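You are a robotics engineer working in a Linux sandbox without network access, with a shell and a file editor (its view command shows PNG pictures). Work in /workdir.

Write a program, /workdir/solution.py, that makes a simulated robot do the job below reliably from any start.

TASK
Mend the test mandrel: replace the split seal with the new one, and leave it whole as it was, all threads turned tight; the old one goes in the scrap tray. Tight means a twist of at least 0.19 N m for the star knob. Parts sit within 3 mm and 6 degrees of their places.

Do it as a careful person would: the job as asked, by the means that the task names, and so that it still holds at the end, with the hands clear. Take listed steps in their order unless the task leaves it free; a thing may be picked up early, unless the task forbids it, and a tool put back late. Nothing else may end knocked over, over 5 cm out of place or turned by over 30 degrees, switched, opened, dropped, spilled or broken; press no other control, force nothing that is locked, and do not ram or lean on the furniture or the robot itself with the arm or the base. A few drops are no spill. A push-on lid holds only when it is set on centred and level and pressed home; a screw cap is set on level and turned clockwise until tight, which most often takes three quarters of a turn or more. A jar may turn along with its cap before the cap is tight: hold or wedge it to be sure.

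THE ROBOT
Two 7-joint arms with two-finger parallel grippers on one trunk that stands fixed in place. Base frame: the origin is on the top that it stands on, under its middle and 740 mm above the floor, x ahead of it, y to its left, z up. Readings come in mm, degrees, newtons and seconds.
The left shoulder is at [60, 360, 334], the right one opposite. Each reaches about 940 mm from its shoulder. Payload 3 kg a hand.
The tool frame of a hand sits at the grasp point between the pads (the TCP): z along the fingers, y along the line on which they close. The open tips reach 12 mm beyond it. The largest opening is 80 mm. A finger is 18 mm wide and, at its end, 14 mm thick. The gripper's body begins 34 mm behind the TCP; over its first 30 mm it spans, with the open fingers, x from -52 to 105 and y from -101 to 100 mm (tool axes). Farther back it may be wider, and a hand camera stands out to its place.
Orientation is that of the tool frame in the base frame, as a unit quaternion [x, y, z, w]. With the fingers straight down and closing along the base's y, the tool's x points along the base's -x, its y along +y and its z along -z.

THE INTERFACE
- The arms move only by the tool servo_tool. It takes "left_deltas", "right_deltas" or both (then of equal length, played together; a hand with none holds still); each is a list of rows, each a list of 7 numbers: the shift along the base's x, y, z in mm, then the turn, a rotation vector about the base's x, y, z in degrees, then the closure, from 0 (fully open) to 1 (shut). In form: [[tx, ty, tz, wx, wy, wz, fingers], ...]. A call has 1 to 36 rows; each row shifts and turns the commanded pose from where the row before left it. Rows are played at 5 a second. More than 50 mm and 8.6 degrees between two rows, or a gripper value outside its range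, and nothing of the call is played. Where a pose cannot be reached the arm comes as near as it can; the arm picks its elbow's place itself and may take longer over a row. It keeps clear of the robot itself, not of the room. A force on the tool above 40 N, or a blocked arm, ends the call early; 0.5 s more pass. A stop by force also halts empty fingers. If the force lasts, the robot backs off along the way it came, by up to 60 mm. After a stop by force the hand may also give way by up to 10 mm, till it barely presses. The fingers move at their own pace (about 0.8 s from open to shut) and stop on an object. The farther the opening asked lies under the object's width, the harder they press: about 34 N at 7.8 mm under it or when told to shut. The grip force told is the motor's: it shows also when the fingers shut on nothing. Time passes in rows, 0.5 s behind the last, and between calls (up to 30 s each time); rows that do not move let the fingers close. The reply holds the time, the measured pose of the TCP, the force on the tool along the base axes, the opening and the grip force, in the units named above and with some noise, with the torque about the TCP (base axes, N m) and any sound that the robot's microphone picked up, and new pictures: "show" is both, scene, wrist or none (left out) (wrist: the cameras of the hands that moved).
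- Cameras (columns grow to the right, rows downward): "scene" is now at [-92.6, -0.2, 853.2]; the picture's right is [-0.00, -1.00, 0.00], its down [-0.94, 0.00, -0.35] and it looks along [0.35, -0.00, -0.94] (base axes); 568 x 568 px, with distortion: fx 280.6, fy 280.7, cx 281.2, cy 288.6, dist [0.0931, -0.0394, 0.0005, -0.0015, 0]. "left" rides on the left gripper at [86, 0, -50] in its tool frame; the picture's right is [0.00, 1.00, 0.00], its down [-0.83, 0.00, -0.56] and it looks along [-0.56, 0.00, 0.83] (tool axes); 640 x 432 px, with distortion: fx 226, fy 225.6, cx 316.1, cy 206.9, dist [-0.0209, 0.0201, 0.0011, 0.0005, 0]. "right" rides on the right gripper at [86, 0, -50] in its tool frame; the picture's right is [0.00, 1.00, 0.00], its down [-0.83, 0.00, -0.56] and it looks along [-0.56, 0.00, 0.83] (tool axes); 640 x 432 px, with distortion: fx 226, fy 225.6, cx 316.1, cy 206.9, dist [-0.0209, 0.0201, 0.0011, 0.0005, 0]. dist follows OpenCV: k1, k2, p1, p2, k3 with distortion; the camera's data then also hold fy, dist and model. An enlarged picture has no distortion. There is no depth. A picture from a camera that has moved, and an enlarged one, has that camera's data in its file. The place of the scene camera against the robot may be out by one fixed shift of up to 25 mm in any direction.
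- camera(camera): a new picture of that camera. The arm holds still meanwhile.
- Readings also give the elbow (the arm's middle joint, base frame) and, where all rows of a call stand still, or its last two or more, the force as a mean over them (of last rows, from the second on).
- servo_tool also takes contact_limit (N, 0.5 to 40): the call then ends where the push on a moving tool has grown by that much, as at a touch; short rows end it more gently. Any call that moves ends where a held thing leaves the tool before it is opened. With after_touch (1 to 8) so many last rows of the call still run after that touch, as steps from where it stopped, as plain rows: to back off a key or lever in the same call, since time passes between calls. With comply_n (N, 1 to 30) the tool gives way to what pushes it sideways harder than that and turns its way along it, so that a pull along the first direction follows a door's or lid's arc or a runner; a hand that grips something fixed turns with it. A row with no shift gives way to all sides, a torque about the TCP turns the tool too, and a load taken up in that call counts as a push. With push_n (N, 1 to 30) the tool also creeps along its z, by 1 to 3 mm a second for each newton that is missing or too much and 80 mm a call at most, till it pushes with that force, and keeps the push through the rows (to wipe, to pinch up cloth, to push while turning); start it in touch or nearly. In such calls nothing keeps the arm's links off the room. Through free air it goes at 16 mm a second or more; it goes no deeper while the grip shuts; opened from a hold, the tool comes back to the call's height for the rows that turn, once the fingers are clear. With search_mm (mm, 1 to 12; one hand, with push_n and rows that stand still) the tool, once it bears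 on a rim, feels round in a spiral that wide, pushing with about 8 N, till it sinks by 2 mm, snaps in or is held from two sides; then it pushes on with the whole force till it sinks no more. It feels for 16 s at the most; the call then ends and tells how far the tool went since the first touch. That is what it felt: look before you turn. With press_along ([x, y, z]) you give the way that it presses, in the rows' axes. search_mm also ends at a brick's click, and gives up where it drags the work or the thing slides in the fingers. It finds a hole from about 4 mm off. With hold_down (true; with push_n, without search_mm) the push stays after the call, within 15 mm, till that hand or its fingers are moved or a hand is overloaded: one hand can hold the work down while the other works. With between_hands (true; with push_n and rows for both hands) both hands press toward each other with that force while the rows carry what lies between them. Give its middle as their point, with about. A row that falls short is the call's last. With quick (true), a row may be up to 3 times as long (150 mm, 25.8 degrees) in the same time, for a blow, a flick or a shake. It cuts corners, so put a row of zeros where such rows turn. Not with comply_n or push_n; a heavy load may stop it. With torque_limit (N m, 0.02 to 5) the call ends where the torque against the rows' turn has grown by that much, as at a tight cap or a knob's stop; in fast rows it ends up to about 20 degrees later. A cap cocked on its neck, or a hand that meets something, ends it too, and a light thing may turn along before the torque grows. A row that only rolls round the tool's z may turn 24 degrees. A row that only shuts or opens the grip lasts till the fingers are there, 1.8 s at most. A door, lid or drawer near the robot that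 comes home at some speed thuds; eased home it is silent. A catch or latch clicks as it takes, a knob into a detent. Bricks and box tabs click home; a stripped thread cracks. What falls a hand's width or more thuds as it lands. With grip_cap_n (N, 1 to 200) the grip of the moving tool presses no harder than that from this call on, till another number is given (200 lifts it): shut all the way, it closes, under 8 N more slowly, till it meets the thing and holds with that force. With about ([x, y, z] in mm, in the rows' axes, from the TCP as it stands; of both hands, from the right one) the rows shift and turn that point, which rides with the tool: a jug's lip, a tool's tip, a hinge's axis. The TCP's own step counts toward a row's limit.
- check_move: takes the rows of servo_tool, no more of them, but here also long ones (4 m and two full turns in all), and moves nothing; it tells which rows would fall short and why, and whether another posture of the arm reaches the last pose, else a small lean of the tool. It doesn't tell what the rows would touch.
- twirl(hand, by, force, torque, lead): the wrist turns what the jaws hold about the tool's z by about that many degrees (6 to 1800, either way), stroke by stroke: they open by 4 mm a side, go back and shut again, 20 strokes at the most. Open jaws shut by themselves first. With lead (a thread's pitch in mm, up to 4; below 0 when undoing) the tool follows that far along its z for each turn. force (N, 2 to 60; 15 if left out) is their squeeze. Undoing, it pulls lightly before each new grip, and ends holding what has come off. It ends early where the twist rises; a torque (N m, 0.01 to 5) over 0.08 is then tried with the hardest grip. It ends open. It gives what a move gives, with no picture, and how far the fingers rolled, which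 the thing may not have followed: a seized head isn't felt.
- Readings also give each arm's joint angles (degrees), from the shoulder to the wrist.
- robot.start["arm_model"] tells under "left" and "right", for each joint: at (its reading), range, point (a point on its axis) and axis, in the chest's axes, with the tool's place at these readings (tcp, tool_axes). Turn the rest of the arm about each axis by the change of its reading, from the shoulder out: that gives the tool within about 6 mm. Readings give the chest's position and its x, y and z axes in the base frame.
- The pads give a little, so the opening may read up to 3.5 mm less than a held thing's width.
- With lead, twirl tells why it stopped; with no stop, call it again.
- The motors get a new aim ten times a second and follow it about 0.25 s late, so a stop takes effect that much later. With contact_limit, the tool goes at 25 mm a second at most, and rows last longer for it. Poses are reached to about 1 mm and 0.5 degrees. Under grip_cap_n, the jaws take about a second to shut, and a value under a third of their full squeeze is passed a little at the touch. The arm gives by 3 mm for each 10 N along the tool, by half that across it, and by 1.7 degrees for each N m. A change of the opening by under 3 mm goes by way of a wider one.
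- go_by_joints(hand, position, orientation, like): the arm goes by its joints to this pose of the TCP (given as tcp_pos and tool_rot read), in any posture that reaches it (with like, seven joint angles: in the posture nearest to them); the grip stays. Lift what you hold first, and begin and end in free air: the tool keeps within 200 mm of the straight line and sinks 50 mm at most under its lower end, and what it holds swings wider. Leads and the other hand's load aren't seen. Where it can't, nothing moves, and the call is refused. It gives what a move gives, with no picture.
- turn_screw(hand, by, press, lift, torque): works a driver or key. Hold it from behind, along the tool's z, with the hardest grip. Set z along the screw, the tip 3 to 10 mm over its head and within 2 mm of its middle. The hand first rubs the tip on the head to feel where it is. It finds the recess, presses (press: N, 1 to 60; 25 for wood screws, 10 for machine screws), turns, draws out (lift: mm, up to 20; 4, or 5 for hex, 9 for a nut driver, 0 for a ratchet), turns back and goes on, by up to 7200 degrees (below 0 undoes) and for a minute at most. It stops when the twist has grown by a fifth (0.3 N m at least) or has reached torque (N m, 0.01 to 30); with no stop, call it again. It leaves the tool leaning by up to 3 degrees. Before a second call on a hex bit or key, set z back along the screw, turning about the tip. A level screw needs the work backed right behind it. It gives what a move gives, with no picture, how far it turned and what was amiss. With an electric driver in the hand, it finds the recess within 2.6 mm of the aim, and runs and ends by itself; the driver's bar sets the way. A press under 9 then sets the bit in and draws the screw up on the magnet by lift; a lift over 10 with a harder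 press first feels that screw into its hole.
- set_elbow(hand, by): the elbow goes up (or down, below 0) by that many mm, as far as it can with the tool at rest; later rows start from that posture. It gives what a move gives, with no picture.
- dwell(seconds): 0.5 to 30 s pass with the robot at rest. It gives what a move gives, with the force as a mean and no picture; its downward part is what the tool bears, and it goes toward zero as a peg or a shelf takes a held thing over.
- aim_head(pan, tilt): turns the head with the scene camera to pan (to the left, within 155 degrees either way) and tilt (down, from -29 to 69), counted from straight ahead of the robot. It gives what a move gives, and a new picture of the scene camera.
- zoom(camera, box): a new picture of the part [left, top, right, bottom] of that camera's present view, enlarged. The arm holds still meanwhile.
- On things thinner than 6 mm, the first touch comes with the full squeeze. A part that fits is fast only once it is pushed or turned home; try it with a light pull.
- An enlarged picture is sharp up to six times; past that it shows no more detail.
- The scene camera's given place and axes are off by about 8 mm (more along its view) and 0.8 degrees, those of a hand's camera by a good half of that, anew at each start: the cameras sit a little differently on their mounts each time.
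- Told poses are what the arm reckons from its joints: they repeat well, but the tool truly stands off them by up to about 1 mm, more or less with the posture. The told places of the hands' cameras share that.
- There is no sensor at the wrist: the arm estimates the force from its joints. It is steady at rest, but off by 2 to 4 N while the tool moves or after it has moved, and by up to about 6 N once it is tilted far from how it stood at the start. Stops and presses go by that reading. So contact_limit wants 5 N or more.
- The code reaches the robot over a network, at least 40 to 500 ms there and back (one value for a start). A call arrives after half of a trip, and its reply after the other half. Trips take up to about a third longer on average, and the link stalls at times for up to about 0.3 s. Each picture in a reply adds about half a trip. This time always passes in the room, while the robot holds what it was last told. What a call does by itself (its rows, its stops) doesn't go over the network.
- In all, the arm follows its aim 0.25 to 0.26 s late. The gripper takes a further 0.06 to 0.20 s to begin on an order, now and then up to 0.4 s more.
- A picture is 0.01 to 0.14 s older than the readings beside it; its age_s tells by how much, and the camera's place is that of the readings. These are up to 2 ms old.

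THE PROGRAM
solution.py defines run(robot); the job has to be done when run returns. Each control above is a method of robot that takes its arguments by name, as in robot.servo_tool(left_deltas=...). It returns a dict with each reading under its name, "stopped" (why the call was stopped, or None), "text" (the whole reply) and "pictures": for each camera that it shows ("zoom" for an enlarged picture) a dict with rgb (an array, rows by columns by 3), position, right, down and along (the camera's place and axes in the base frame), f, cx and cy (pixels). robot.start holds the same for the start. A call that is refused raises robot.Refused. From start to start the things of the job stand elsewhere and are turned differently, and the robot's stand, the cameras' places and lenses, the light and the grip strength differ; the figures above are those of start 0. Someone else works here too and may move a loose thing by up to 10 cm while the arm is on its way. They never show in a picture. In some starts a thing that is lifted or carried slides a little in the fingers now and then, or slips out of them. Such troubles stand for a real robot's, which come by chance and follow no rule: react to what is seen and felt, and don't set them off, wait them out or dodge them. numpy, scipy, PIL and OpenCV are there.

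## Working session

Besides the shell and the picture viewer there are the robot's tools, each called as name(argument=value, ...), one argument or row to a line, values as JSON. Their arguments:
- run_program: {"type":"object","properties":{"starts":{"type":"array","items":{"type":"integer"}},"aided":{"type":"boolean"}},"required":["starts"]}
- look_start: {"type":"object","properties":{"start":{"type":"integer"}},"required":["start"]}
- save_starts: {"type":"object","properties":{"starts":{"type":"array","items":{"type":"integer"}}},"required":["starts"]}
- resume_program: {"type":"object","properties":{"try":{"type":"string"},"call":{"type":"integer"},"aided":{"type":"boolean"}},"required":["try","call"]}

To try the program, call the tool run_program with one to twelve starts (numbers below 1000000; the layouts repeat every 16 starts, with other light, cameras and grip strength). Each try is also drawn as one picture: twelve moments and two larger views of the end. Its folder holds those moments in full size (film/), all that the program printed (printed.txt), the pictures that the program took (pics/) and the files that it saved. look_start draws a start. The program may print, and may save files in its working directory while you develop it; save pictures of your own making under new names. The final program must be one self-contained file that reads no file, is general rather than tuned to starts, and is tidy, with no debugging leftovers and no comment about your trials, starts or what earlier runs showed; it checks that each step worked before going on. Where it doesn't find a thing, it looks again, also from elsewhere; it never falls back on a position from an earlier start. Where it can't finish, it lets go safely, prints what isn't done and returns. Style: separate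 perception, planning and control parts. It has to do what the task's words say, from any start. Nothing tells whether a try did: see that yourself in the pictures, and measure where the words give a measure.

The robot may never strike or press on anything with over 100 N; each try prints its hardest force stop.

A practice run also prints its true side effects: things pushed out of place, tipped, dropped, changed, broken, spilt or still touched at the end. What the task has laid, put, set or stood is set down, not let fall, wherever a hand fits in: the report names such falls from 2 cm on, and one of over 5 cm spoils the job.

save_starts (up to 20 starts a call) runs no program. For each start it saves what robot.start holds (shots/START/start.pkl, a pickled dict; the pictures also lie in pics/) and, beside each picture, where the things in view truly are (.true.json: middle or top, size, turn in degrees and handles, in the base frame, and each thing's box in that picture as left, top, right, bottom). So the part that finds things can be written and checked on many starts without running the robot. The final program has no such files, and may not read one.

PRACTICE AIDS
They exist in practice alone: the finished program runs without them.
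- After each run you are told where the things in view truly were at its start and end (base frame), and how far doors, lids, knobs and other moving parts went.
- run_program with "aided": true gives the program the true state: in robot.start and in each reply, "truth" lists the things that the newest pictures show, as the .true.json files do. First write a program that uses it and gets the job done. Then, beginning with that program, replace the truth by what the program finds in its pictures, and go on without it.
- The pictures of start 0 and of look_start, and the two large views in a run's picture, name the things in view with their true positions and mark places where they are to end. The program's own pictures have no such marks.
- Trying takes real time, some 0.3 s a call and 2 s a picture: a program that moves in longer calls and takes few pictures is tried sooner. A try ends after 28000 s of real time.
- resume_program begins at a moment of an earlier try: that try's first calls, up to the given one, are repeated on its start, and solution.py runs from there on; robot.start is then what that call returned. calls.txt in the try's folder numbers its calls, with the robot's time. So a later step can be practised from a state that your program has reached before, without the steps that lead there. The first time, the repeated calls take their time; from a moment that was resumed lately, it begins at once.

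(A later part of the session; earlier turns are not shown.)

```bash
cd /workdir && cat src/2planning.py src/3control.py
```

```text
# ======================================================================================
# Planning
# A pose of a hand is [x, y, z, yaw, pitch]: fingers down, turned by yaw (which is not
# wrapped, so that it tells how far the wrist is wound up), then leaned about the line on
# which the fingers close. A pitch above 0 lifts the hand's camera.
# ======================================================================================

WRIST_RANGE = (-200.0, 110.0)
WRIST_LENGTH, WRIST_OFFSET = 207.0, 88.0
FOLDED_REACH, FULL_REACH = 218.0, 700.0  # from the shoulder to the wrist
CAMERA_DOWN = 34.0                       # the pitch at which the camera looks straight down
PITCHES = (0, -10, 10, -18, 20, 32, 42)
HOVER = 42.0
HIGH = 400.0                             # a height of the TCP that clears all things on the table


def tool_frame(pose):
    return Frame(np.array(pose[:3], float), spin(UP * pose[3]) * FINGERS_DOWN * spin([0, pose[4], 0]))


def shifted(pose, shift):
    return np.asarray(pose, float) + np.append(shift, [0, 0])


def at_height(pose, z):
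    return shifted(pose, UP * (z - pose[2]))


def steps_along(start, waypoints, step, turn):
    """The poses on straight lines through waypoints, at most so many mm and degrees apart."""
    poses = [np.asarray(start, float)]
    for waypoint in waypoints:
        change = np.asarray(waypoint, float) - poses[-1]
        count = int(max(1, np.ceil(norm(change[:3]) / step), np.ceil(norm(change[3:]) / turn)))
        poses.extend(np.linspace(poses[-1], waypoint, count + 1)[1:])
    return poses[1:]


def wrist_angle(hand, pose):
    """About what the arm's last joint reads at a pose."""
    return SIDE[hand] * (pose[3] - bearing(pose[:3] - SHOULDER[hand]))


def yaw_for_wrist(hand, point, angle):
    return bearing(point[:3] - SHOULDER[hand]) + SIDE[hand] * angle


def wrist_centre(hand, pose):
    tool = tool_frame(pose)
    flange = tool.at - WRIST_LENGTH * tool.axis
    inward = SHOULDER[hand] - flange
    return flange + WRIST_OFFSET * unit(inward - (inward @ tool.axis) * tool.axis)


def within_reach(hand, pose):
    """A quick guess; the robot's own check has the last word."""
    return (FOLDED_REACH < norm(wrist_centre(hand, pose) - SHOULDER[hand]) < FULL_REACH
            and WRIST_RANGE[0] <= wrist_angle(hand, pose) <= WRIST_RANGE[1])


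def reaches_upright(hand, point):
    return within_reach(hand, np.append(point, [yaw_for_wrist(hand, point, 0), 0]))


def level_pitch(load):
    """The pitch of the hand at which its load is level."""
    axis = load.frame.axis
    return wrap(bearing((-axis[2], axis[0])), 360 if load.part is KNOB else 180)


# ---- Clearance between the hand and the things round it ----

def box_surface(low, high, spacing):
    grid = np.array(list(product(*(np.linspace(a, b, int(np.ceil((b - a) / spacing)) + 1)
                                   for a, b in zip(low, high)))))
    return grid[np.any((grid == low) | (grid == high), axis=1)]


HAND_BODY = np.vstack([box_surface((-34, -103, -105), (34, 103, -34), 24),
                       box_surface((-52, -30, -105), (106, 30, -34), 24)]
                      + [circle(55, z, 12) for z in (-135, -170, -205, -240, -275)])


def box_distance(points, low, high):
    over = np.maximum(np.subtract(low, points), points - high)
    return norm(np.maximum(over, 0)) + np.minimum(over.max(-1), 0)


def rod_distance(points, start, end, radius):
    axis = np.subtract(end, start)
    along = (points - start) @ unit(axis)
    radial = norm(points - start - along[..., None] * unit(axis))
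    return box_distance(np.stack([radial, along], -1), (-radius, 0), (radius, norm(axis)))


def tray_distance(points):
    """From the walls of a tray, for points in its frame."""
    core = TRAY[:2] / 2 - TRAY_CORNER
    outside = box_distance(points[..., :2], -core, core) - TRAY_CORNER
    return box_distance(np.stack([outside, points[..., 2]], -1), (-TRAY_WALL, 0), (0, TRAY[2]))


def leaflet_distance(points):
    face = points @ unit(np.array([-1, 0, LEAFLET_LEAN]))
    return np.maximum(face, box_distance(points, LEAFLET * [0, -0.5, 0], LEAFLET * [1, 0.5, 1]))


def things_distance(bench, points, wanted=None, column=True):
    """From all that is on the table, but for a wanted part and, if so told, the mandrel's column."""
    local = bench.mandrel.into(points)
    distances = [box_distance(local, PLATE * [-0.5, -0.5, 0], PLATE * [0.5, 0.5, 1]),
                 box_distance(points - bench.mandrel.at, (0, -9, 0), (92, 9, 34))]  # the hose
    if column:
        distances.append(rod_distance(local, (0, 0, 0), UP * bench.column_height(), NEW_SEAL.radius))
    if bench.leaflet:
        distances.append(leaflet_distance(bench.leaflet.into(points)))
    distances += [tray_distance(tray.into(points)) for tray in bench.trays()]
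    distances += [rod_distance(frame.into(points), -UP * part.height / 2, UP * part.height / 2, part.radius)
                  for part, frame in bench.parts.items() if part is not wanted and not bench.on_post(frame.at)]
    return np.min(distances)


def robot_distance(points):
    return np.min([box_distance(points, *box) for box in BODY_BOXES]
                  + [rod_distance(points, *rod) for rod in BODY_RODS])


def finger_points(opening):
    return np.vstack([box_surface(low, high, 8) for low, high in finger_boxes(opening)])


def hover_over(bench, goal):
    """The pose over a goal from which the hand looks at it and goes straight down."""
    if bench.on_post(goal):
        return at_height(goal, max(goal[2] + 28, STUD_TOP + 30))
    return shifted(goal, UP * HOVER)


def ease(bench, hand, pose, fingers, wanted):
    """How much room the hand has at a pose, up to what is ample; None if it has too little."""
    if not within_reach(hand, pose):
        return None
    tool = tool_frame(pose)
    body, column = tool.out(HAND_BODY), not bench.on_post(pose)
    room = min(things_distance(bench, body, wanted, column) - 3, body[:, 2].min() * 2 - 6,
               things_distance(bench, tool.out(fingers), wanted, column) * 3 + 2)
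    own_room = robot_distance(body)
    return min(room, 25) + min(own_room, 35) / 3 if room > 0 and own_room > -15 else None


def best_poses(bench, hand, options, part, yaw_now):
    """Rank (pose, cost) options by room and cost; of very like ones only the best is kept."""
    fingers = finger_points(part.opening)
    scored = [(ease(bench, hand, pose, fingers, part), cost, pose) for pose, cost in options]
    ranked = sorted(((room - cost - abs(pose[3] - yaw_now) / 60, pose) for room, cost, pose in scored
                     if room is not None), key=lambda entry: -entry[0])
    kept = []
    for _, pose in ranked:
        if all(abs(pose[3] - other[3]) > 14 or abs(pose[4] - other[4]) > 4 for other in kept):
            kept.append(pose)
    return kept


# ---- Where to grip and where to put ----

def yaws_round(hand, point, spacing):
    return [yaw_for_wrist(hand, point, angle) for angle in np.arange(WRIST_RANGE[0] + 5, WRIST_RANGE[1], spacing)]


def grip_pose(bench, part, yaw, pitch):
    frame = bench.parts[part]
    if abs(frame.axis[2]) > 0.97:
        point = frame.at + UP * (part.grip_height if frame.axis[2] > 0 or part is not KNOB else 0)
    else:
        point = frame.out(UP * (KNOB_UPPER_EDGE / 2 if part is KNOB else 0))
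    tips = 12 * np.cos(np.radians(pitch)) + 9 * abs(np.sin(np.radians(pitch)))
    return np.array([point[0], point[1], max(point[2], bench.floor(point) + tips + 2.5), yaw, pitch])


def grip_poses(bench, hand, part, yaw_now):
    """Poses from which a part can be gripped across its diameter, best first."""
    frame = bench.parts[part]
    yaws, pitches = yaws_round(hand, frame.at, 5), PITCHES
    if bench.on_post(frame.at):
        yaws, pitches = [post_yaw(bench, hand)], [0]
    if abs(frame.axis[2]) < 0.99:
        yaws, pitches = bearing(frame.axis) + np.arange(-540, 541, 180), PITCHES
    poses = [grip_pose(bench, part, yaw, pitch) for yaw in yaws for pitch in pitches]
    options = [(pose, abs(level_pitch(Load(part, frame.seen_from(tool_frame(pose))))) / 2) for pose in poses]
    return best_poses(bench, hand, options, part, yaw_now)


def post_yaw(bench, hand):
    """The yaw for all work on the post: it leaves the wrist room to turn both ways."""
    return yaw_for_wrist(hand, bench.mandrel.at, -50)


def carrying_pose(load, point, yaw, pitch):
    """The pose that brings the middle of a load to a point."""
    return np.append(point - tool_frame([0, 0, 0, yaw, pitch]).out(load.frame.at), [yaw, pitch])


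def laying_pose(bench, load, spot, yaw, pitch):
    """The pose at which a load touches what lies under a spot."""
    turn = tool_frame([0, 0, 0, yaw, pitch]).turn * load.frame.turn
    height = bench.floor(spot) - turn.apply(rim_points(load.part))[:, 2].min()
    return carrying_pose(load, np.append(spot[:2], height), yaw, pitch)


def laying_poses(bench, hand, load, spot, yaw_now):
    """Poses that lay a load down on a spot, as level as may be; best first."""
    level = level_pitch(load)
    pitches = [level] if PITCHES[3] - 2 < level < PITCHES[-2] + 2 else [p for p in PITCHES if p * level > 0]
    options = [(laying_pose(bench, load, spot, yaw, pitch), 3 * abs(pitch - level))
               for yaw in yaws_round(hand, spot, 10) for pitch in pitches]
    return best_poses(bench, hand, options, load.part, yaw_now)


def is_free(bench, spot, part):
    """Whether a part can lie on a spot of the table with room for fingers round it and its neighbours."""
    point = np.append(spot[:2], 8.0)[None]
    return (bench.floor(spot) == 0 and things_distance(bench, point) > part.radius + 22
            and robot_distance(point) > 85
            and all(norm((frame.at - spot)[:2]) > 85 for frame in bench.parts.values()))


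def free_spots(bench, hands, part):
    """Spots of the table that all these hands reach with ease, nearest to the mandrel first."""
    spots = [np.array([x, y, 0.0]) for x in range(120, 400, 10) for y in range(-260, 261, 10)]
    spots.sort(key=lambda spot: norm(spot - bench.mandrel.at)
               + sum(max(0, 400 - norm((spot - SHOULDER[hand])[:2])) for hand in hands))
    offered = []
    for spot in spots:
        if (all(norm((spot - shoulder)[:2]) > (325 if hand in hands else 200) for hand, shoulder in SHOULDER.items())
                and all(norm(spot - other) > 25 for other in offered) and is_free(bench, spot, part)):
            offered.append(spot)
            yield spot


def tray_spots(tray):
    return [tray.out([x, y, 0.0]) for x, y in ((0, 0), (0, 20), (0, -20))]


# ---- Routes ----

def route_is_clear(bench, start, route, tips):
    """Whether the hand keeps its distance along a route; near the two ends it may be closer."""
    for pose in steps_along(start, route, 15, 10):
        tool = tool_frame(pose)
        margin = min(12, norm((pose - start)[:3]) / 4 - 4, norm((pose - route[-1])[:3]) / 4 + 2)
        if things_distance(bench, tool.out(np.vstack([HAND_BODY, tips]))) < margin:
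            return False
    return True


def routes(bench, hand, start, end, opening, load):
    """Clear routes to a pose, short and low ones first; the last waypoint but one is over the end."""
    tips = np.vstack([finger_points(opening)] + ([load.frame.out(rim_points(load.part)[::4])] if load else []))
    middle = [205, -50 * SIDE[hand], 190]
    detours = [[], [np.append(middle, start[3:]), np.append(middle, end[3:])]]

    def drawn_back(pose, z):
        axis = tool_frame(pose).axis
        return shifted(pose, axis * max(z - pose[2], 0) / axis[2])

    for (leaving, arriving), detour in product(((145, 145), (100, 145), (145, 100), (175, 175), (320, 320)), detours):
        route = [drawn_back(start, leaving), *detour, drawn_back(end, arriving), end]
        if route_is_clear(bench, start, route, tips):
            yield route


def survey_poses(hand, round_number):
    """Poses from which the hand's camera looks down on the table; each round looks from elsewhere."""
    places = (((300, -60, HIGH), (300, 170, HIGH)), ((360, 230, HIGH), (370, -230, HIGH)),
              ((230, 60, HIGH - 40), (380, 40, HIGH + 40)))[round_number]
    return [np.array([x, -SIDE[hand] * y, z, 0, CAMERA_DOWN]) for x, y, z in places]


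def mandrel_view_poses(bench, hand):
    """Poses from which a hand's camera sees the mandrel from several sides."""
    over = bench.mandrel.at + UP * 165
    if reaches_upright(hand, over):
        return [np.append(over, [post_yaw(bench, hand) + SIDE[hand] * turn, 0]) for turn in (90, -90, 0)]
    outward = unit((over - SHOULDER[hand]) * [1, 1, 0])
    return [np.append(over + 60 * outward + 50 * UP, [yaw_for_wrist(hand, over, turn), CAMERA_DOWN])
            for turn in (25, -25)]


# ======================================================================================
# Control
# ======================================================================================

CAMERA_IN_TOOL = Frame(np.array([86.0, 0.0, -50.0]), spin([0, -CAMERA_DOWN, 0]) * spin(UP * 90))
RESTING_JOINTS = np.array([0.0, 0.0, 0.0, 58.0, 0.0, 122.0, 0.0])  # upper arm upright, hand high ahead
ROWS_PER_CALL = 36


class Arm:
    """One arm: its readings, the pose that it was last told, and its moves."""

    def __init__(self, robot, hand):
        self.robot, self.hand = robot, hand
        self.mount, self.calibrated = np.zeros(6), False
        self.cast = colour_cast(robot.start["pictures"][hand])
        self.facing = None  # while at rest: the bearing that its shoulder is turned to
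        self.read(robot.start)
        self.closure = 1 - self.width / FULL_OPENING
        self.adopt_measured_pose()

    def read(self, reply):
        def reading(name):
            return np.array(reply[f"{self.hand}_{name}"], float)
        self.tool = Frame(reading("tcp_pos"), Rotation.from_quat(reading("tool_rot")))
        self.force, self.torque = reading("ft_force"), reading("ft_torque")
        self.width, self.squeeze = float(reading("gripper_width")), float(reading("grip_force"))
        self.joints = reading("joint angles")
        return reply["stopped"] if "stopped" in reply else None

    def adopt_measured_pose(self):
        yaw, pitch, _ = (self.tool.turn * FINGERS_DOWN.inv()).as_euler("ZYX", degrees=True)
        likely = yaw_for_wrist(self.hand, self.tool.at, self.joints[6])
        self.aim, self.pose = self.tool, np.append(self.tool.at, [likely + wrap(yaw - likely), pitch])

    def rows(self, waypoints, step, turn):
        frames = [self.aim] + [tool_frame(pose) for pose in steps_along(self.pose, waypoints, step, turn)]
        closure = float(np.clip(self.closure, 0, 1))
        return [[*(after.at - before.at).tolist(), *(after.turn * before.turn.inv()).as_rotvec(degrees=True).tolist(),
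                 closure] for before, after in zip(frames, frames[1:])]

    def can_follow(self, waypoints):
        try:
            reply = self.robot.check_move(**{f"{self.hand}_deltas": self.rows(waypoints, 200, 45)})
        except self.robot.Refused:
            return False
        return "every row is in reach" in reply["text"]

    def play(self, waypoints, step=36.0, turn=7.5, **limits):
        """Move through waypoints. Returns why the robot stopped early, or None."""
        rows = self.rows(waypoints, step, turn)
        for first in range(0, len(rows), ROWS_PER_CALL):
            stopped = self.read(self.robot.servo_tool(
                **{f"{self.hand}_deltas": rows[first:first + ROWS_PER_CALL]}, **limits))
            if stopped:
                self.adopt_measured_pose()
                return stopped
        self.pose = np.array(waypoints[-1], float)
        self.aim = tool_frame(self.pose)
        return None

    def go(self, *waypoints, step=36.0):
        """Move through free air, and make sure of having arrived."""
        for route in (waypoints, waypoints[-1:], waypoints[-1:]):
            stopped = self.play(route, step)
            if stopped:
                raise Trouble(f"the {self.hand} arm was stopped: {stopped}")
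            if norm(self.tool.at - self.aim.at) < 3 and (self.tool.turn * self.aim.turn.inv()).magnitude() < 0.04:
                return
            self.adopt_measured_pose()
        raise NoWay(f"the {self.hand} arm fell short of its goal")

    def settle(self, pose, tolerance=0.35):
        """Move to a pose close by and trim away what the arm is left off it sideways."""
        self.go(pose, step=12.0)
        for _ in range(4):
            miss = (self.tool.at - pose[:3]) * [1, 1, 0]
            if norm(miss) < tolerance:
                return
            self.aim = Frame(self.aim.at + 0.7 * miss, self.aim.turn)
            self.go(pose)

    def feel(self, pose, force, step=3.0):
        """Move slowly to a pose. Returns whether a touch ended the move."""
        return self.play([pose], step, contact_limit=force) is not None

    def set_opening(self, width):
        self.closure = 1 - width / FULL_OPENING
        if abs(self.width - width) > 1:
            self.read(self.robot.servo_tool(**{f"{self.hand}_deltas": [[0.0] * 6 + [self.closure]]}))

    def holds(self, part):
        return self.squeeze > 3 and -9 < self.width - 2 * part.radius < 4

    def twirl(self, degrees, **options):
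        """Turn the knob along its thread. Returns the robot's word on why it stopped."""
        stopped = self.read(self.robot.twirl(hand=self.hand, by=degrees, force=25,
                                             lead=float(np.copysign(THREAD_PITCH, degrees)), **options))
        self.adopt_measured_pose()
        self.closure = 1.0 if self.holds(KNOB) else 1 - self.width / FULL_OPENING
        return stopped or ""

    def steady_twist(self):
        """The torque about the upright, read at rest."""
        self.read(self.robot.dwell(seconds=0.5))
        return self.torque[2]

    def look(self, points=None):
        """A picture of the hand's camera: all of its view, or enlarged round some points."""
        if points is None:
            picture = self.robot.camera(camera=self.hand)["pictures"][self.hand]
        else:
            whole = self.robot.start["pictures"][self.hand]
            local = (self.tool * CAMERA_IN_TOOL).into(points)
            pixels = local[:, :2] / np.maximum(local[:, 2:], 20) * whole["f"] + [whole["cx"], whole["cy"]]
            size = np.array(np.shape(whole["rgb"])[1::-1])
            low = np.clip(pixels.min(0) - 18, 0, size - 60)
            box = [int(edge) for edge in (*low, *np.clip(pixels.max(0) + 18, low + 60, size))]
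            picture = self.robot.zoom(camera=self.hand, box=box)["pictures"]["zoom"]
        view = View(picture, self.mount, self.cast)
        view.hide_hand(self.tool, self.width)
        return view

    def pose_at_joints(self, joints):
        model = self.robot.start["arm_model"][self.hand]
        moved = Frame(np.array(self.robot.start["chest position"], float), Rotation.identity())
        for angle, reading, point, axis in zip(joints, model["at"], model["point"], model["axis"]):
            turn = spin(unit(np.array(axis, float)) * (angle - reading))
            moved = moved * Frame(point - turn.apply(point), turn)
        return moved * Frame(np.array(model["tcp"], float), Rotation.from_matrix(np.array(model["tool_axes"]).T))

    def rest(self, facing):
        """Hold the hand high ahead of its shoulder, whose slim side is turned to a bearing."""
        joints = RESTING_JOINTS + SIDE[self.hand] * facing * np.array([-1, 0, 1, 0, 0, 0, 0])
        goal = self.pose_at_joints(joints)
        below = np.append(goal.at - [8, 0, 100], [0, 0])
        self.go(at_height(self.pose, np.clip(self.pose[2], HIGH + 50, below[2])), below)
        self.read(self.robot.go_by_joints(hand=self.hand, position=goal.at.tolist(),
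                                          orientation=goal.turn.as_quat().tolist(), like=joints.tolist()))
        self.adopt_measured_pose()
        self.facing = facing

    def wake(self):
        """Come from the start or from rest to a pose high over the table."""
        if self.facing:
            self.rest(0.0)
        self.facing = None
        self.go(at_height(self.pose, HIGH + 50), survey_poses(self.hand, 0)[0])
```

```bash
cd /workdir && cat src/4job.py; cat build.sh; cat dev/harness.py; cat dev/off.py; cat dev/mkresume.py; cat dev/ed.py; cat dev/lg.sh
```

```text
# ======================================================================================
# The job
# ======================================================================================

PARTS = (KNOB, RING, OLD_SEAL, NEW_SEAL)
TRIES = 6
RESTING_BEARING = 70.0  # a resting arm's shoulder is turned this far toward the other arm


class Job:
    """The steps of the repair. One arm works at a time while the other rests out of its way."""

    def __init__(self, robot):
        self.robot = robot
        self.arm, self.idle = Arm(robot, "right"), Arm(robot, "left")
        self.bench = Bench()
        self.load = None

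    # ---- Getting about ----

    def find_route(self, goals, checks=60):
        """The first of some poses that the hand can get to, and its route to the hover over it."""
        options = ((goal, route) for goal in goals for route in islice(
            routes(self.bench, self.arm.hand, self.arm.pose, hover_over(self.bench, goal), self.arm.width, self.load), 6))
        for goal, route in islice(options, checks):
            if self.arm.can_follow(route + [goal]):
                return goal, route
        raise NoWay(f"the {self.arm.hand} hand finds no way to its goal")

    def travel(self, pose):
        if np.allclose(pose, self.arm.pose):
            return None
        if min(self.arm.pose[2], pose[2]) > HIGH - 50:
            options = [[pose]]
        else:
            options = routes(self.bench, self.arm.hand, self.arm.pose, pose, self.arm.width, self.load)
        for route in options:
            if self.arm.can_follow(route):
                return self.arm.go(*route)
        raise NoWay(f"the {self.arm.hand} hand finds no way to {np.round(pose[:3])}")

    def use(self, hand):
        if hand != self.arm.hand:
            self.travel(survey_poses(self.arm.hand, 0)[0])
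            self.arm.rest(SIDE[hand] * RESTING_BEARING)
            self.arm, self.idle = self.idle, self.arm
            self.arm.wake()
        if not self.arm.calibrated:
            self.calibrate_camera()

    def make_room(self, point):
        """Turn the resting arm's shoulder out of the way of work close to it."""
        wrist = wrist_centre(self.arm.hand, np.append(point, [0, 0])) - SHOULDER[self.idle.hand]
        if norm(wrist[:2]) < 260 and abs(bearing(wrist) - self.idle.facing) > 20:
            self.idle.rest(bearing(wrist))

    # ---- Looking ----

    def wide_view(self):
        view = self.arm.look()
        view.hide_robot()
        if self.load:
            view.hide((self.arm.tool * self.load.frame).out(1.2 * rim_points(self.load.part)))
        return view

    def loose_parts(self):
        return [part for part in self.bench.parts if part not in self.bench.stack()]

    def survey(self, needed, hoped_for=()):
        """Look over the table, from other places too, till the things with these names are seen."""
        missing = {*needed, *hoped_for}
        for round_number in range(3):
            views = []
            for pose in survey_poses(self.arm.hand, round_number):
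                try:
                    self.travel(pose)
                except NoWay:
                    continue
                views.append(self.wide_view())
            if views:
                parts = [part for part in PARTS if part.name in missing or part in self.loose_parts()]
                missing -= update_bench(self.bench, views, parts)
            if not missing:
                return
        if missing & set(needed):
            raise Trouble("not found: " + ", ".join(missing & set(needed)))

    def mandrel_view(self):
        return self.arm.look(self.bench.mandrel.out(np.vstack([BOLTS, circle(24, self.bench.column_height())])))

    def calibrate_camera(self):
        """Look at the mandrel from several sides to learn its axis and how the hand's camera sits."""
        views, stack = [], self.bench.stack()
        for pose in mandrel_view_poses(self.bench, self.arm.hand):
            self.travel(pose)
            views.append(self.mandrel_view())
        self.arm.mount, self.bench.mandrel = calibrate(
            views, self.bench.mandrel, 1.0 if self.idle.calibrated else 20.0, stack[-1] if stack else None)
        self.arm.calibrated = True
        self.bench.parts.update({part: self.bench.mandrel * flat_frame(0, 0, part.seat) for part in stack})

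    def look_closely(self, part, near):
        """Fit a part in an enlarged picture of where it should be. Returns its pose, or None."""
        view = self.arm.look(near + corners(-np.full(3, part.radius), np.full(3, part.radius)))
        if self.bench.on_post(near):
            frame, support = fit_on_post([view], part, self.bench.mandrel)
        else:
            frame, support = fit_lying([view], part, near, self.bench.floor(near))
        if support < 0.6:
            self.bench.parts.pop(part, None)
            return None
        self.bench.parts[part] = frame
        return frame

    def check_load(self):
        """Make sure that the load is still held, and see how it lies in the fingers now."""
        part, tool = self.load.part, self.arm.tool
        view = self.arm.look((tool * self.load.frame).out(1.25 * rim_points(part)))
        frame, support = fit_held(view, part, tool, self.load.frame)
        if not self.arm.holds(part):
            raise Trouble(f"the {part.name} has left the fingers")
        if support > 0.55:
            self.load.frame = frame

    # ---- Picking up ----

    def approach(self, part):
        """Bring the open hand over a part, following it if it has been moved. Returns the grip pose."""
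        for _ in range(4):
            expected = self.bench.parts[part]
            self.make_room(expected.at)
            self.arm.set_opening(FULL_OPENING)
            goal, route = self.find_route(grip_poses(self.bench, self.arm.hand, part, self.arm.pose[3]))
            self.arm.go(*route[:-1])
            if not self.bench.on_post(expected.at):
                update_bench(self.bench, [self.wide_view()], self.loose_parts())
                if not self.still_suits(goal, part, expected):
                    continue
            self.arm.go(route[-1])
            if not self.look_closely(part, self.bench.parts[part].at):
                raise Trouble(f"the {part.name} is not where it was")
            if self.still_suits(goal, part, expected):
                return grip_pose(self.bench, part, *goal[3:])
        raise Trouble(f"the place of the {part.name} does not settle")

    def still_suits(self, goal, part, expected):
        """Whether a planned grip holds good after a new look."""
        seen, pose = self.bench.parts[part], grip_pose(self.bench, part, *goal[3:])
        return (norm(seen.at - expected.at) < 6 and norm(seen.axis - expected.axis) < 0.2
                and ease(self.bench, self.arm.hand, pose, finger_points(part.opening), part) is not None)

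    def close_round(self, part, grip):
        """From the hover, go down round a part and shut the fingers on it."""
        arm = self.arm
        arm.set_opening(part.opening)
        arm.settle(shifted(grip, UP * 24), tolerance=0.7)
        if arm.feel(grip, 8) and arm.tool.at[2] > grip[2] + 3.5:
            raise Trouble(f"the fingers met something on their way round the {part.name}")
        arm.set_opening(0.0)
        if not arm.holds(part):
            raise Trouble(f"the fingers shut to {arm.width:.0f} mm, not on the {part.name}")

    def unscrew(self, grip):
        """Turn the gripped knob till it comes off its thread."""
        for turns in range(1, 13):
            self.arm.twirl(-360)
            if self.arm.holds(KNOB):
                self.arm.set_opening(0.0)
                return
            self.arm.go([*shifted(grip, UP * min(turns, 7) * THREAD_PITCH)[:3], self.arm.pose[3], 0.0])
        raise Trouble("the star knob does not come off")

    def pick(self, part, destination):
        """Take up a part, if possible with a hand that also reaches its destination."""
        place = self.bench.parts[part].at
        hands = sorted(("right", "left"), key=lambda hand: (not reaches_upright(hand, place),
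                                                            not reaches_upright(hand, destination)))
        for hand in hands:
            try:
                self.use(hand)
                grip = self.approach(part)
                break
            except NoWay:
                if hand == hands[-1]:
                    raise
        self.close_round(part, grip)
        held = self.bench.parts[part].seen_from(self.arm.tool)
        held.at[1] = 0.0
        if part is KNOB and self.bench.on_post(grip):
            self.unscrew(grip)
        del self.bench.parts[part]
        self.load = Load(part, held)
        if self.arm.feel(hover_over(self.bench, self.arm.pose), 22, step=5.0) or not self.arm.holds(part):
            self.release()
            raise Trouble(f"the {part.name} did not come along")

    # ---- Putting down ----

    def release(self):
        """Open the fingers and draw them up clear of what they held."""
        self.arm.set_opening(self.load.part.opening)
        self.load = None
        self.arm.go(hover_over(self.bench, self.arm.pose), step=12.0)
        self.arm.set_opening(FULL_OPENING)

    def lay_down(self, find_spots):
        """Set the load down on the first of some spots that can be had, and see that it lies there."""
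        arm, part = self.arm, self.load.part
        for _ in range(4):
            goal, route = self.find_route(pose for spot in islice(find_spots(), 12) for pose in
                                          laying_poses(self.bench, arm.hand, self.load, spot, arm.pose[3])[:3])
            spot = tool_frame(goal).out(self.load.frame.at)
            arm.go(*route[:-1])
            before = things_distance(self.bench, spot[None])
            update_bench(self.bench, [self.wide_view()], self.loose_parts())
            if (abs(things_distance(self.bench, spot[None]) - before) < 8
                    and ease(self.bench, arm.hand, goal, finger_points(part.opening), part) is not None):
                break
        else:
            raise Trouble(f"no settled spot for the {part.name}")
        arm.go(route[-1])
        self.check_load()
        goal = laying_pose(self.bench, self.load, spot, *goal[3:])
        arm.feel(shifted(goal, UP * 5), 8, step=5.0)
        arm.feel(shifted(goal, UP * -2), 6, step=1.2)
        if not arm.holds(part) or arm.tool.at[2] > goal[2] + 6:
            raise Trouble(f"the {part.name} did not get down to its spot")
        self.release()
        if not self.look_closely(part, spot):
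            raise Trouble(f"the {part.name} is not where it was laid")

    def lay_aside(self, hands=None):
        self.lay_down(lambda: free_spots(self.bench, hands or [self.arm.hand], self.load.part))

    def lay_in_scrap_tray(self):
        self.lay_down(lambda: tray_spots(self.bench.scrap_tray))
        if not self.is_scrapped():
            raise Trouble("the split seal does not lie flat in the scrap tray")

    def is_scrapped(self):
        seal = self.bench.parts[OLD_SEAL]
        return covers(self.bench.scrap_tray, TRAY, seal.at, OLD_SEAL.radius - 2) and abs(seal.axis[2]) > 0.99

    def lower_onto_post(self, height):
        """Centre the load over the post and lower it till its middle is at a height, or under it."""
        arm, part = self.arm, self.load.part
        yaw = post_yaw(self.bench, arm.hand)

        def seated(axis):
            if abs(level_pitch(self.load)) > 24:
                raise NoWay(f"the {part.name} lies too askew in the fingers")
            return carrying_pose(self.load, axis + UP * height, yaw, level_pitch(self.load))

        arm.go(*self.find_route([seated(self.bench.mandrel.at)])[1])
        axis = sight_axis(arm.look(self.bench.mandrel.out(BOLTS)), self.bench.mandrel)
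        self.check_load()
        goal = seated(axis)
        arm.settle(shifted(goal, UP * (STUD_TOP + 4 + part.height / 2 - height)))
        arm.feel(shifted(goal, -UP), 7 if part is KNOB else 14, step=1.0 if part is KNOB else 2.5)
        if arm.holds(part) and arm.tool.at[2] > goal[2] + 2:
            arm.play([arm.pose] * 4, push_n=10, search_mm=4, press_along=[0, 0, -1])
            arm.adopt_measured_pose()
        if not arm.holds(part) or arm.tool.at[2] > goal[2] + 2:
            raise Trouble(f"the {part.name} did not go down on the post")

    def slide_onto_post(self):
        part = self.load.part
        self.lower_onto_post(part.seat)
        self.release()
        self.check_seated(part)

    def check_seated(self, part):
        seat = self.bench.mandrel.at + UP * part.seat
        frame = self.look_closely(part, seat)
        if frame is None or norm(frame.at - seat) > 2.8 or frame.tilt > 5:
            raise Trouble(f"the {part.name} is not on its seat")

    def screw_on(self):
        arm = self.arm
        self.lower_onto_post(STUD_TOP + KNOB.height / 2 - 3.5)
        start, self.load = arm.pose, None
        for _ in range(12):
            if "twist" in arm.twirl(360, torque=TIGHTENING_TORQUE):
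                break
            arm.go(np.array([start[0], start[1], *arm.pose[2:4], 0.0]))
        else:
            raise Trouble("the star knob does not get tight")
        arm.set_opening(FULL_OPENING)
        arm.go(hover_over(self.bench, arm.pose), step=12.0)
        self.check_seated(KNOB)

    # ---- Steps, each tried again from what is then seen ----

    def get_ready(self):
        self.idle.rest(-SIDE[self.idle.hand] * RESTING_BEARING)
        self.arm.wake()
        self.survey(["mandrel"], ["leaflet"])
        self.bench.parts.update({part: self.bench.mandrel * flat_frame(0, 0, part.seat) for part in PARTS[:3]})
        self.calibrate_camera()
        self.travel(survey_poses(self.arm.hand, 0)[0])
        self.bench = Bench(self.bench.mandrel, parts=self.bench.parts)
        self.survey(["scrap tray", NEW_SEAL.name], ["leaflet", "seal tray"])

    def move(self, part, put):
        """Pick up a part and put it; where that hand or grip cannot, lay it down to be taken anew."""
        for _ in range(3):
            if self.load is None:
                self.find(part)
                self.pick(part, self.bench.scrap_tray.at if part is OLD_SEAL else self.bench.mandrel.at + UP * part.seat)
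            try:
                return put()
            except NoWay:
                self.lay_aside(list(SIDE))
        raise Trouble(f"no hand gets the {part.name} to its place")

    def find(self, part):
        """Look for a part whose place is not known: on the post first, then all over the table."""
        if part not in self.bench.parts:
            self.travel(mandrel_view_poses(self.bench, self.arm.hand)[-1])
            if not self.look_closely(part, self.bench.mandrel.at + UP * (part.seat + 8)):
                self.survey([part.name])

    def back_off(self):
        """After a trouble: keep what is still held, and draw the hand up into free air."""
        arm = self.arm
        arm.steady_twist()
        if self.load and not arm.holds(self.load.part):
            self.load = None
        if self.load is None and arm.squeeze > 3 and arm.width > 3:
            arm.set_opening(min(arm.width + 8, FULL_OPENING))
        if arm.pose[2] < STUD_TOP + 30:
            arm.play([hover_over(self.bench, arm.pose)], step=8.0)

    def attempt(self, step):
        for tries_left in reversed(range(TRIES)):
            try:
                return step()
            except (Trouble, self.robot.Refused) as trouble:
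                if not tries_left:
                    raise
                print(f"Trying again: {trouble}.")
                self.back_off()

    def withdraw(self):
        self.travel(survey_poses(self.arm.hand, 0)[0])

    def steps(self):
        return [("find the things", self.get_ready),
                ("take off the star knob", lambda: self.move(KNOB, self.lay_aside)),
                ("take off the pressure ring", lambda: self.move(RING, self.lay_aside)),
                ("lay the split seal in the scrap tray", lambda: self.move(OLD_SEAL, self.lay_in_scrap_tray)),
                ("fit the new seal", lambda: self.move(NEW_SEAL, self.slide_onto_post)),
                ("refit the pressure ring", lambda: self.move(RING, self.slide_onto_post)),
                ("screw the star knob on tight", lambda: self.move(KNOB, self.screw_on))]


def run(robot):
    job = Job(robot)
    steps = job.steps()
    try:
        while steps:
            job.attempt(steps[0][1])
            steps.pop(0)
        print("The mandrel is mended.")
    except (Trouble, robot.Refused) as trouble:
        print(f"Giving up: {trouble}. Not done: {'; '.join(name for name, _ in steps)}.")
    job.withdraw()
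#!/bin/sh
# usage: build.sh [dev] [extra files]
cd /workdir
cat src/0head.py src/1perception.py src/2planning.py src/3control.py src/4job.py > solution.py
if [ "$1" = dev ]; then shift; cat dev/harness.py "$@" >> solution.py; fi
python3 -c "import solution"


# ---------------- DEV HARNESS ----------------
import pickle as _pk, traceback as _tb, time as _time
np.set_printoptions(suppress=True, precision=1, linewidth=220)
_LOG = None
_S = dict(n=0, t=0, pics=0, truth={}, job=None)
_N = {KNOB: 'star knob', RING: 'pressure ring', OLD_SEAL: 'split seal', NEW_SEAL: 'seal'}
def _log(*a):
    print('%4d %6.1f' % (_S['n'], _S['t']), *a, file=_LOG, flush=True)
class _Spy:
    def __init__(s, r): s._r = r; s.start = r.start; s.Refused = r.Refused
    def __getattr__(s, name):
        f = getattr(s._r, name)
        def call(**k):
            _S['n'] += 1
            try: r = f(**k)
            except s.Refused as e:
                _log('   REFUSED', name, e); raise
            _S['t'] = r.get('t', _S['t'])
            for t in r.get('truth') or []: _S['truth'][t['name']] = t
            hand = k.get('hand') or k.get('camera') or ('left' if 'left_deltas' in k else 'right')
            opt = {a: b for a, b in k.items() if not a.endswith('deltas') and a not in ('hand', 'position', 'orientation')}
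            if name in ('camera', 'zoom'):
                j = _S['job']; a = j.arm; pic = dict(list(r['pictures'].values())[0])
                pic['rgb'] = cv2.imencode('.png', np.ascontiguousarray(pic['rgb']))[1]
                _pk.dump(dict(pic=pic, truth=r.get('truth') or [], tcp=a.tool.at, rot=a.tool.turn.as_quat(), width=a.width, mount=a.mount, cast=a.cast, state=_state()), open('p%03d.pkl' % _S['n'], 'wb'))
                _log('   ', name, opt)
            elif name == 'check_move':
                if 'every row is in reach' not in r['text']: _log('    check', r['text'][:260].replace('\n', ' '))
            else:
                g = lambda x: np.array(r[hand + '_' + x])
                e = (Rotation.from_quat(g('tool_rot')) * FINGERS_DOWN.inv()).as_euler('ZYX', degrees=True)
                snd = [l for l in r['text'].split('\n') if 'sound' in l or 'heard' in l or 'rolled' in l]
                _log('   ', name[:5], hand[0], len(k.get(hand + '_deltas', [])), opt or '', g('tcp_pos'), e, 'F', g('ft_force'), 'Tz', g('ft_torque')[2], 'w', g('gripper_width'), g('grip_force'), 'q', g('joint angles').round().astype(int), r['stopped'] or '', snd or '')
                _pk.dump((_S['n'], _state()), open('states.pkl', 'ab'))
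            return r
        return call
def _fr(f): return None if f is None else (f.at.copy(), f.turn.as_quat())
def _state():
    j = _S['job']; b = j.bench
    return dict(hand=j.arm.hand, arms={a.hand: (a.mount, a.calibrated, a.facing) for a in (j.arm, j.idle)}, load=j.load and (j.load.part.name, _fr(j.load.frame)),
                parts={p.name: _fr(f) for p, f in b.parts.items()}, **{k: _fr(getattr(b, k)) for k in ('mandrel', 'scrap_tray', 'seal_tray', 'leaflet')})
def _show(x):
    if isinstance(x, Frame): return '<%s tilt %.1f head %.0f>' % (x.at, x.tilt, x.heading)
    if isinstance(x, Part): return x.name
    if isinstance(x, (tuple, list, set)): return '(' + ', '.join(_show(y) for y in x) + ')'
    if isinstance(x, float): return '%.2f' % x
    if isinstance(x, (np.ndarray, str, int, bool, np.bool_)) or x is None: return str(x)
    return type(x).__name__
def _tr(part):
    t = _S['truth'].get(_N[part]); return '' if t is None else 'TRUE %s tilt %s' % (t['centre'], t.get('tilt'))
def _wrap(owner, name, enter=True):
    f = getattr(owner, name) if owner else globals()[name]
    def g(*a, **k):
        args = _show(a[1:] if owner else [x for x in a if isinstance(x, (Part, bool))])
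        if enter: _log('>', name, args)
        try: r = f(*a, **k)
        except Trouble as e:
            _log('!', name, e); raise
        if not enter or r is not None:
            _log('=', name, args, _show(r), 'world ' + _show(a[2] * r[0]) if name == 'fit_held' else '', *[_tr(x) for x in a if isinstance(x, Part)])
        return r
    if owner: setattr(owner, name, g)
    else: globals()[name] = g
for _n in ('use', 'survey', 'pick', 'approach', 'unscrew', 'lay_down', 'lower_onto_post', 'screw_on', 'back_off', 'release', 'move', 'withdraw'): _wrap(Job, _n)
_wrap(Job, 'find_route', False)
for _n in ('find_leaflet', 'find_tray', 'find_plate', 'find_part', 'calibrate', 'sight_axis', 'fit_held', 'fit_on_post', 'fit_lying'): _wrap(None, _n, False)
_init = Job.__init__
def _i(self, robot): _S['job'] = self; _init(self, robot)
Job.__init__ = _i
_run = run
def run(robot):
    global _LOG
    _LOG = open('log.txt', 'w'); t = _time.time()
    try: _run(_Spy(robot))
    except Exception:
        _log(_tb.format_exc()); print('CRASH', _tb.format_exc()[-400:])
    print('calls', _S['n'], 't', _S['t'], 'real', round(_time.time() - t))
import sys,pickle,time,glob; sys.path.insert(0,'/workdir')
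from mont import mont
exec(''.join(open(f'/workdir/src/{n}.py').read() for n in ('0head','1perception','2planning','3control','4job')))
np.set_printoptions(suppress=True,precision=2,linewidth=200)
N={KNOB:'star knob',RING:'pressure ring',OLD_SEAL:'split seal',NEW_SEAL:'seal'}
BY={p.name:p for p in N}
def load(f): return pickle.load(open(f,'rb'))
def FR(t): return None if t is None else Frame(np.array(t[0]),Rotation.from_quat(t[1]))
def bench_of(s): return Bench(*[FR(s[k]) for k in ('mandrel','scrap_tray','seal_tray','leaflet')],{BY[k]:FR(v) for k,v in s['parts'].items()})
def V(f,mount=None,robot=False):
    d=load(f); pic=dict(d['pic'])
    if pic['rgb'].ndim<3: pic['rgb']=cv2.imdecode(pic['rgb'],1)
    v=View(pic,d.get('mount',np.zeros(6)) if mount is None else mount,d.get('cast',np.ones(3))); v.tool=Frame(d['tcp'],Rotation.from_quat(d['rot'])); v.hide_hand(v.tool,d['width'])
    if robot: v.hide_robot()
    v.T={t['name']:t for t in d['truth']}; v.raw=pic['rgb']; v.d=d
    if 'state' in d: v.bench=bench_of(d['state']); l=d['state']['load']; v.load=l and Load(BY[l[0]],FR(l[1]))
    return v
def P(run,n,**k): return V(f'/workdir/runs/{run}/p{n:03d}.pkl',**k)
def draw(v,pts=(),col=(0,255,0),mask=True):
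    im=np.ascontiguousarray(v.raw[...,::-1]).astype(np.uint8)
    if mask: im[v.clear==0]=im[v.clear==0]*[1,.8,.8]
    for p in pts:
        for q in v.project(p): cv2.circle(im,tuple(np.round(np.clip(q,-9,9999)*8).astype(int)),6,col,-1,cv2.LINE_AA,3)
    return im
def ol(v,part,f): return f.out(outline(v,part,f)[0])
if __name__=="__main__" and len(sys.argv)>3 and sys.argv[0].endswith('off.py'):
    ims=[];run=None
    for a in sys.argv[3:]:
        if a.isdigit(): im=draw(P(run,int(a)),mask=False); cv2.putText(im,f'{run} {a}',(4,16),0,.55,(255,0,255),2); ims.append(im)
        else: run=a
    mont(ims,'/workdir/pics/m.png',int(sys.argv[1]),float(sys.argv[2]))
# mkresume.py RUN CALL FIRST_STEP  -> dev/res.py (append after harness): restores the job's beliefs
import sys,pickle,glob,base64
run,call,step=sys.argv[1],int(sys.argv[2]),int(sys.argv[3])
f=open(f'runs/{run}/states.pkl','rb'); st=None
while True:
    try: n,s=pickle.load(f)
    except EOFError: break
    if n<=call: st=s
cast={}
for p in sorted(glob.glob(f'runs/{run}/p*.pkl')):
    d=pickle.load(open(p,'rb')); cast[d['state']['hand']]=d['cast']
s0=pickle.load(open('shots/0/start.pkl','rb'))
blob=base64.b64encode(pickle.dumps((st,cast,s0['arm_model']))).decode()
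open('dev/res.py','w').write(f'''
import base64 as _b64
_ST,_CAST,_AM=_pk.loads(_b64.b64decode("{blob}"))
def _FR(t): return None if t is None else Frame(np.array(t[0]),Rotation.from_quat(t[1]))
def _fake(robot):
    robot.start.setdefault("arm_model",_AM)
    robot.start["pictures"]={{h:dict(rgb=np.ones((432,640,3))*(130*_CAST.get(h,np.ones(3))*GRIPPER_COLOUR-8),f=226,cx=316.1,cy=206.9) for h in SIDE}}
_init2=Job.__init__
def _i2(self,robot):
    _fake(robot); _init2(self,robot); BY={{p.name:p for p in PARTS}}
    if _ST["hand"]!=self.arm.hand: self.arm,self.idle=self.idle,self.arm
    for a in (self.arm,self.idle): a.mount,a.calibrated,a.facing=_ST["arms"][a.hand]
    self.bench=Bench(*[_FR(_ST[k]) for k in ("mandrel","scrap_tray","seal_tray","leaflet")],{{BY[k]:_FR(v) for k,v in _ST["parts"].items()}})
    if _ST["load"] and self.arm.squeeze>3 and self.arm.width>5: self.load=Load(BY[_ST["load"][0]],_FR(_ST["load"][1])); self.arm.closure=1.0
Job.__init__=_i2
_steps=Job.steps
Job.steps=lambda self:_steps(self)[{step}:]
''')
class F:
    def __init__(s,n): s.p='/workdir/src/'+{0:'0head',1:'1perception',2:'2planning',3:'3control',4:'4job'}[n]+'.py' if isinstance(n,int) else n; s.t=open(s.p).read()
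    def r(s,a,b):
        assert a in s.t, ('missing',a); s.t=s.t.replace(a,b); return s
    def cut(s,a,b,new):
        i=s.t.index(a); j=len(s.t) if b is None else s.t.index(b,i+1); s.t=s.t[:i]+new+s.t[j:]; return s
    def w(s): open(s.p,'w').write(s.t)
#!/bin/sh
# lg.sh RUN from to [all]
awk -v a=$2 -v b=$3 '$1>=a && $1<=b' runs/$1/log.txt | if [ -n "$4" ]; then cat; else grep -v -E '^ *[0-9]+ +[0-9.]+ +(servo|dwell).*\]  $|zoom|camera|find_route|> (use|move|approach|release)'; fi | sed -e 's/  */ /g; s/\[ /[/g; s/the force on the tool changed by as much as was asked.*/TOUCH/; s/contact_limit/cl/' | cut -c1-${W:-190}
```

```bash
cd /workdir && sed -n 150,205p src/1perception.py; ls runs | tail -20
```

```text
    xs, ys = (np.arange(*span) for span in zip(low, high, steps))
    _, x, y, heading = outline_contrast(views, layers, pairs, xs, ys, headings)
    return flat_frame(x, y, 0, heading)


def best_fit(fits):
    return max(fits, key=lambda fit: fit[1])


def find_plate(views):
    layers = [-np.minimum(view.redness, 0.05) / 0.08 for view in views]
    probes = rectangle_probes(PLATE)
    rough = search_table(views, layers, probes(11.0), None)
    frame, score = best_fit(refine_outline(views, layers, probes, rough * flat_frame(0, 0, 0, quarter),
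                                           [(7.0, 3.5, 3.0), (4.0, 1.2, 1.0)]) for quarter in (0, 90))
    return frame if score > 0.45 else None


def yellowness(view):
    return np.clip(view.greenness - 0.15, 0, 0.4) / 0.2


def share_shown(views, points):
    return np.any([view.shows(view.project(points)) for view in views], axis=0).mean()


def find_tray(views, yellow, last):
    """Find a tray by the colour of its floor and by its bright rim; None if it is not well seen."""
    shine = [(view.light + view.redness) / 0.12 for view in views]
    colour = [yellowness(view) if yellow else bright * 0.3 - 4 * yellowness(view)
              for view, bright in zip(views, shine)]
    floor = rectangle_probes(TRAY * [1, 1, 0])(24.0)[0], rectangle_probes(TRAY)(12.0)[1]

    def fit(guess, bonus):
        frame, rim = refine_outline(views, shine, tray_rim_probes, guess, [(2.5, 1.2, 1.0), (1.5, 0.4, 0.3)])
        fill = outline_contrast(views, colour, floor, frame.at[:1], frame.at[1:2], [frame.heading])[0]
        seen = share_shown(views, frame.out(tray_rim_probes(0.0)[0])) > 0.55 and rim > 0.2 and fill > 0.1
        return frame, seen * (rim + fill / 3 + bonus)

    rough, steps = search_table(views, colour, floor, last), np.arange(-24, 25, 3.0)
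    fits = [fit(last, 0.1)] if last else []
    for first in (-45, 45):
        _, x, y, heading = outline_contrast(views, shine, tray_rim_probes(3.0), rough.at[0] + steps,
                                            rough.at[1] + steps, range(first, first + 90, 3))
        fits.append(fit(flat_frame(x, y, 0, heading), 0.0))
    frame, score = best_fit(fits)
    return frame if score > 0.47 else None


def find_leaflet(views, last):
    light = [view.light / 0.15 for view in views]
    paper = [cv2.morphologyEx(layer, cv2.MORPH_CLOSE, np.ones((5, 5))) for layer in light]
    rough = search_table(views, paper, leaflet_probes(9.0), last, (7, 16), range(-39, 40, 3))
    frame, score = refine_outline(views, light, leaflet_probes, rough, [(6.0, 3.5, 0.8), (4.0, 1.2, 0.3)])
    if last and refine_outline(views, light, leaflet_probes, last, [(4.0, 1.5, 0.4)])[1] > score - 0.2:
        return last
011_start10
011_start11
011_start12
011_start13
011_start3
011_start4
011_start5
011_start6
011_start7
011_start8
012_start0
013_start0
013_start11
013_start12
013_start13
013_start2
013_start4
014_start0
015_start0
016_start12
```

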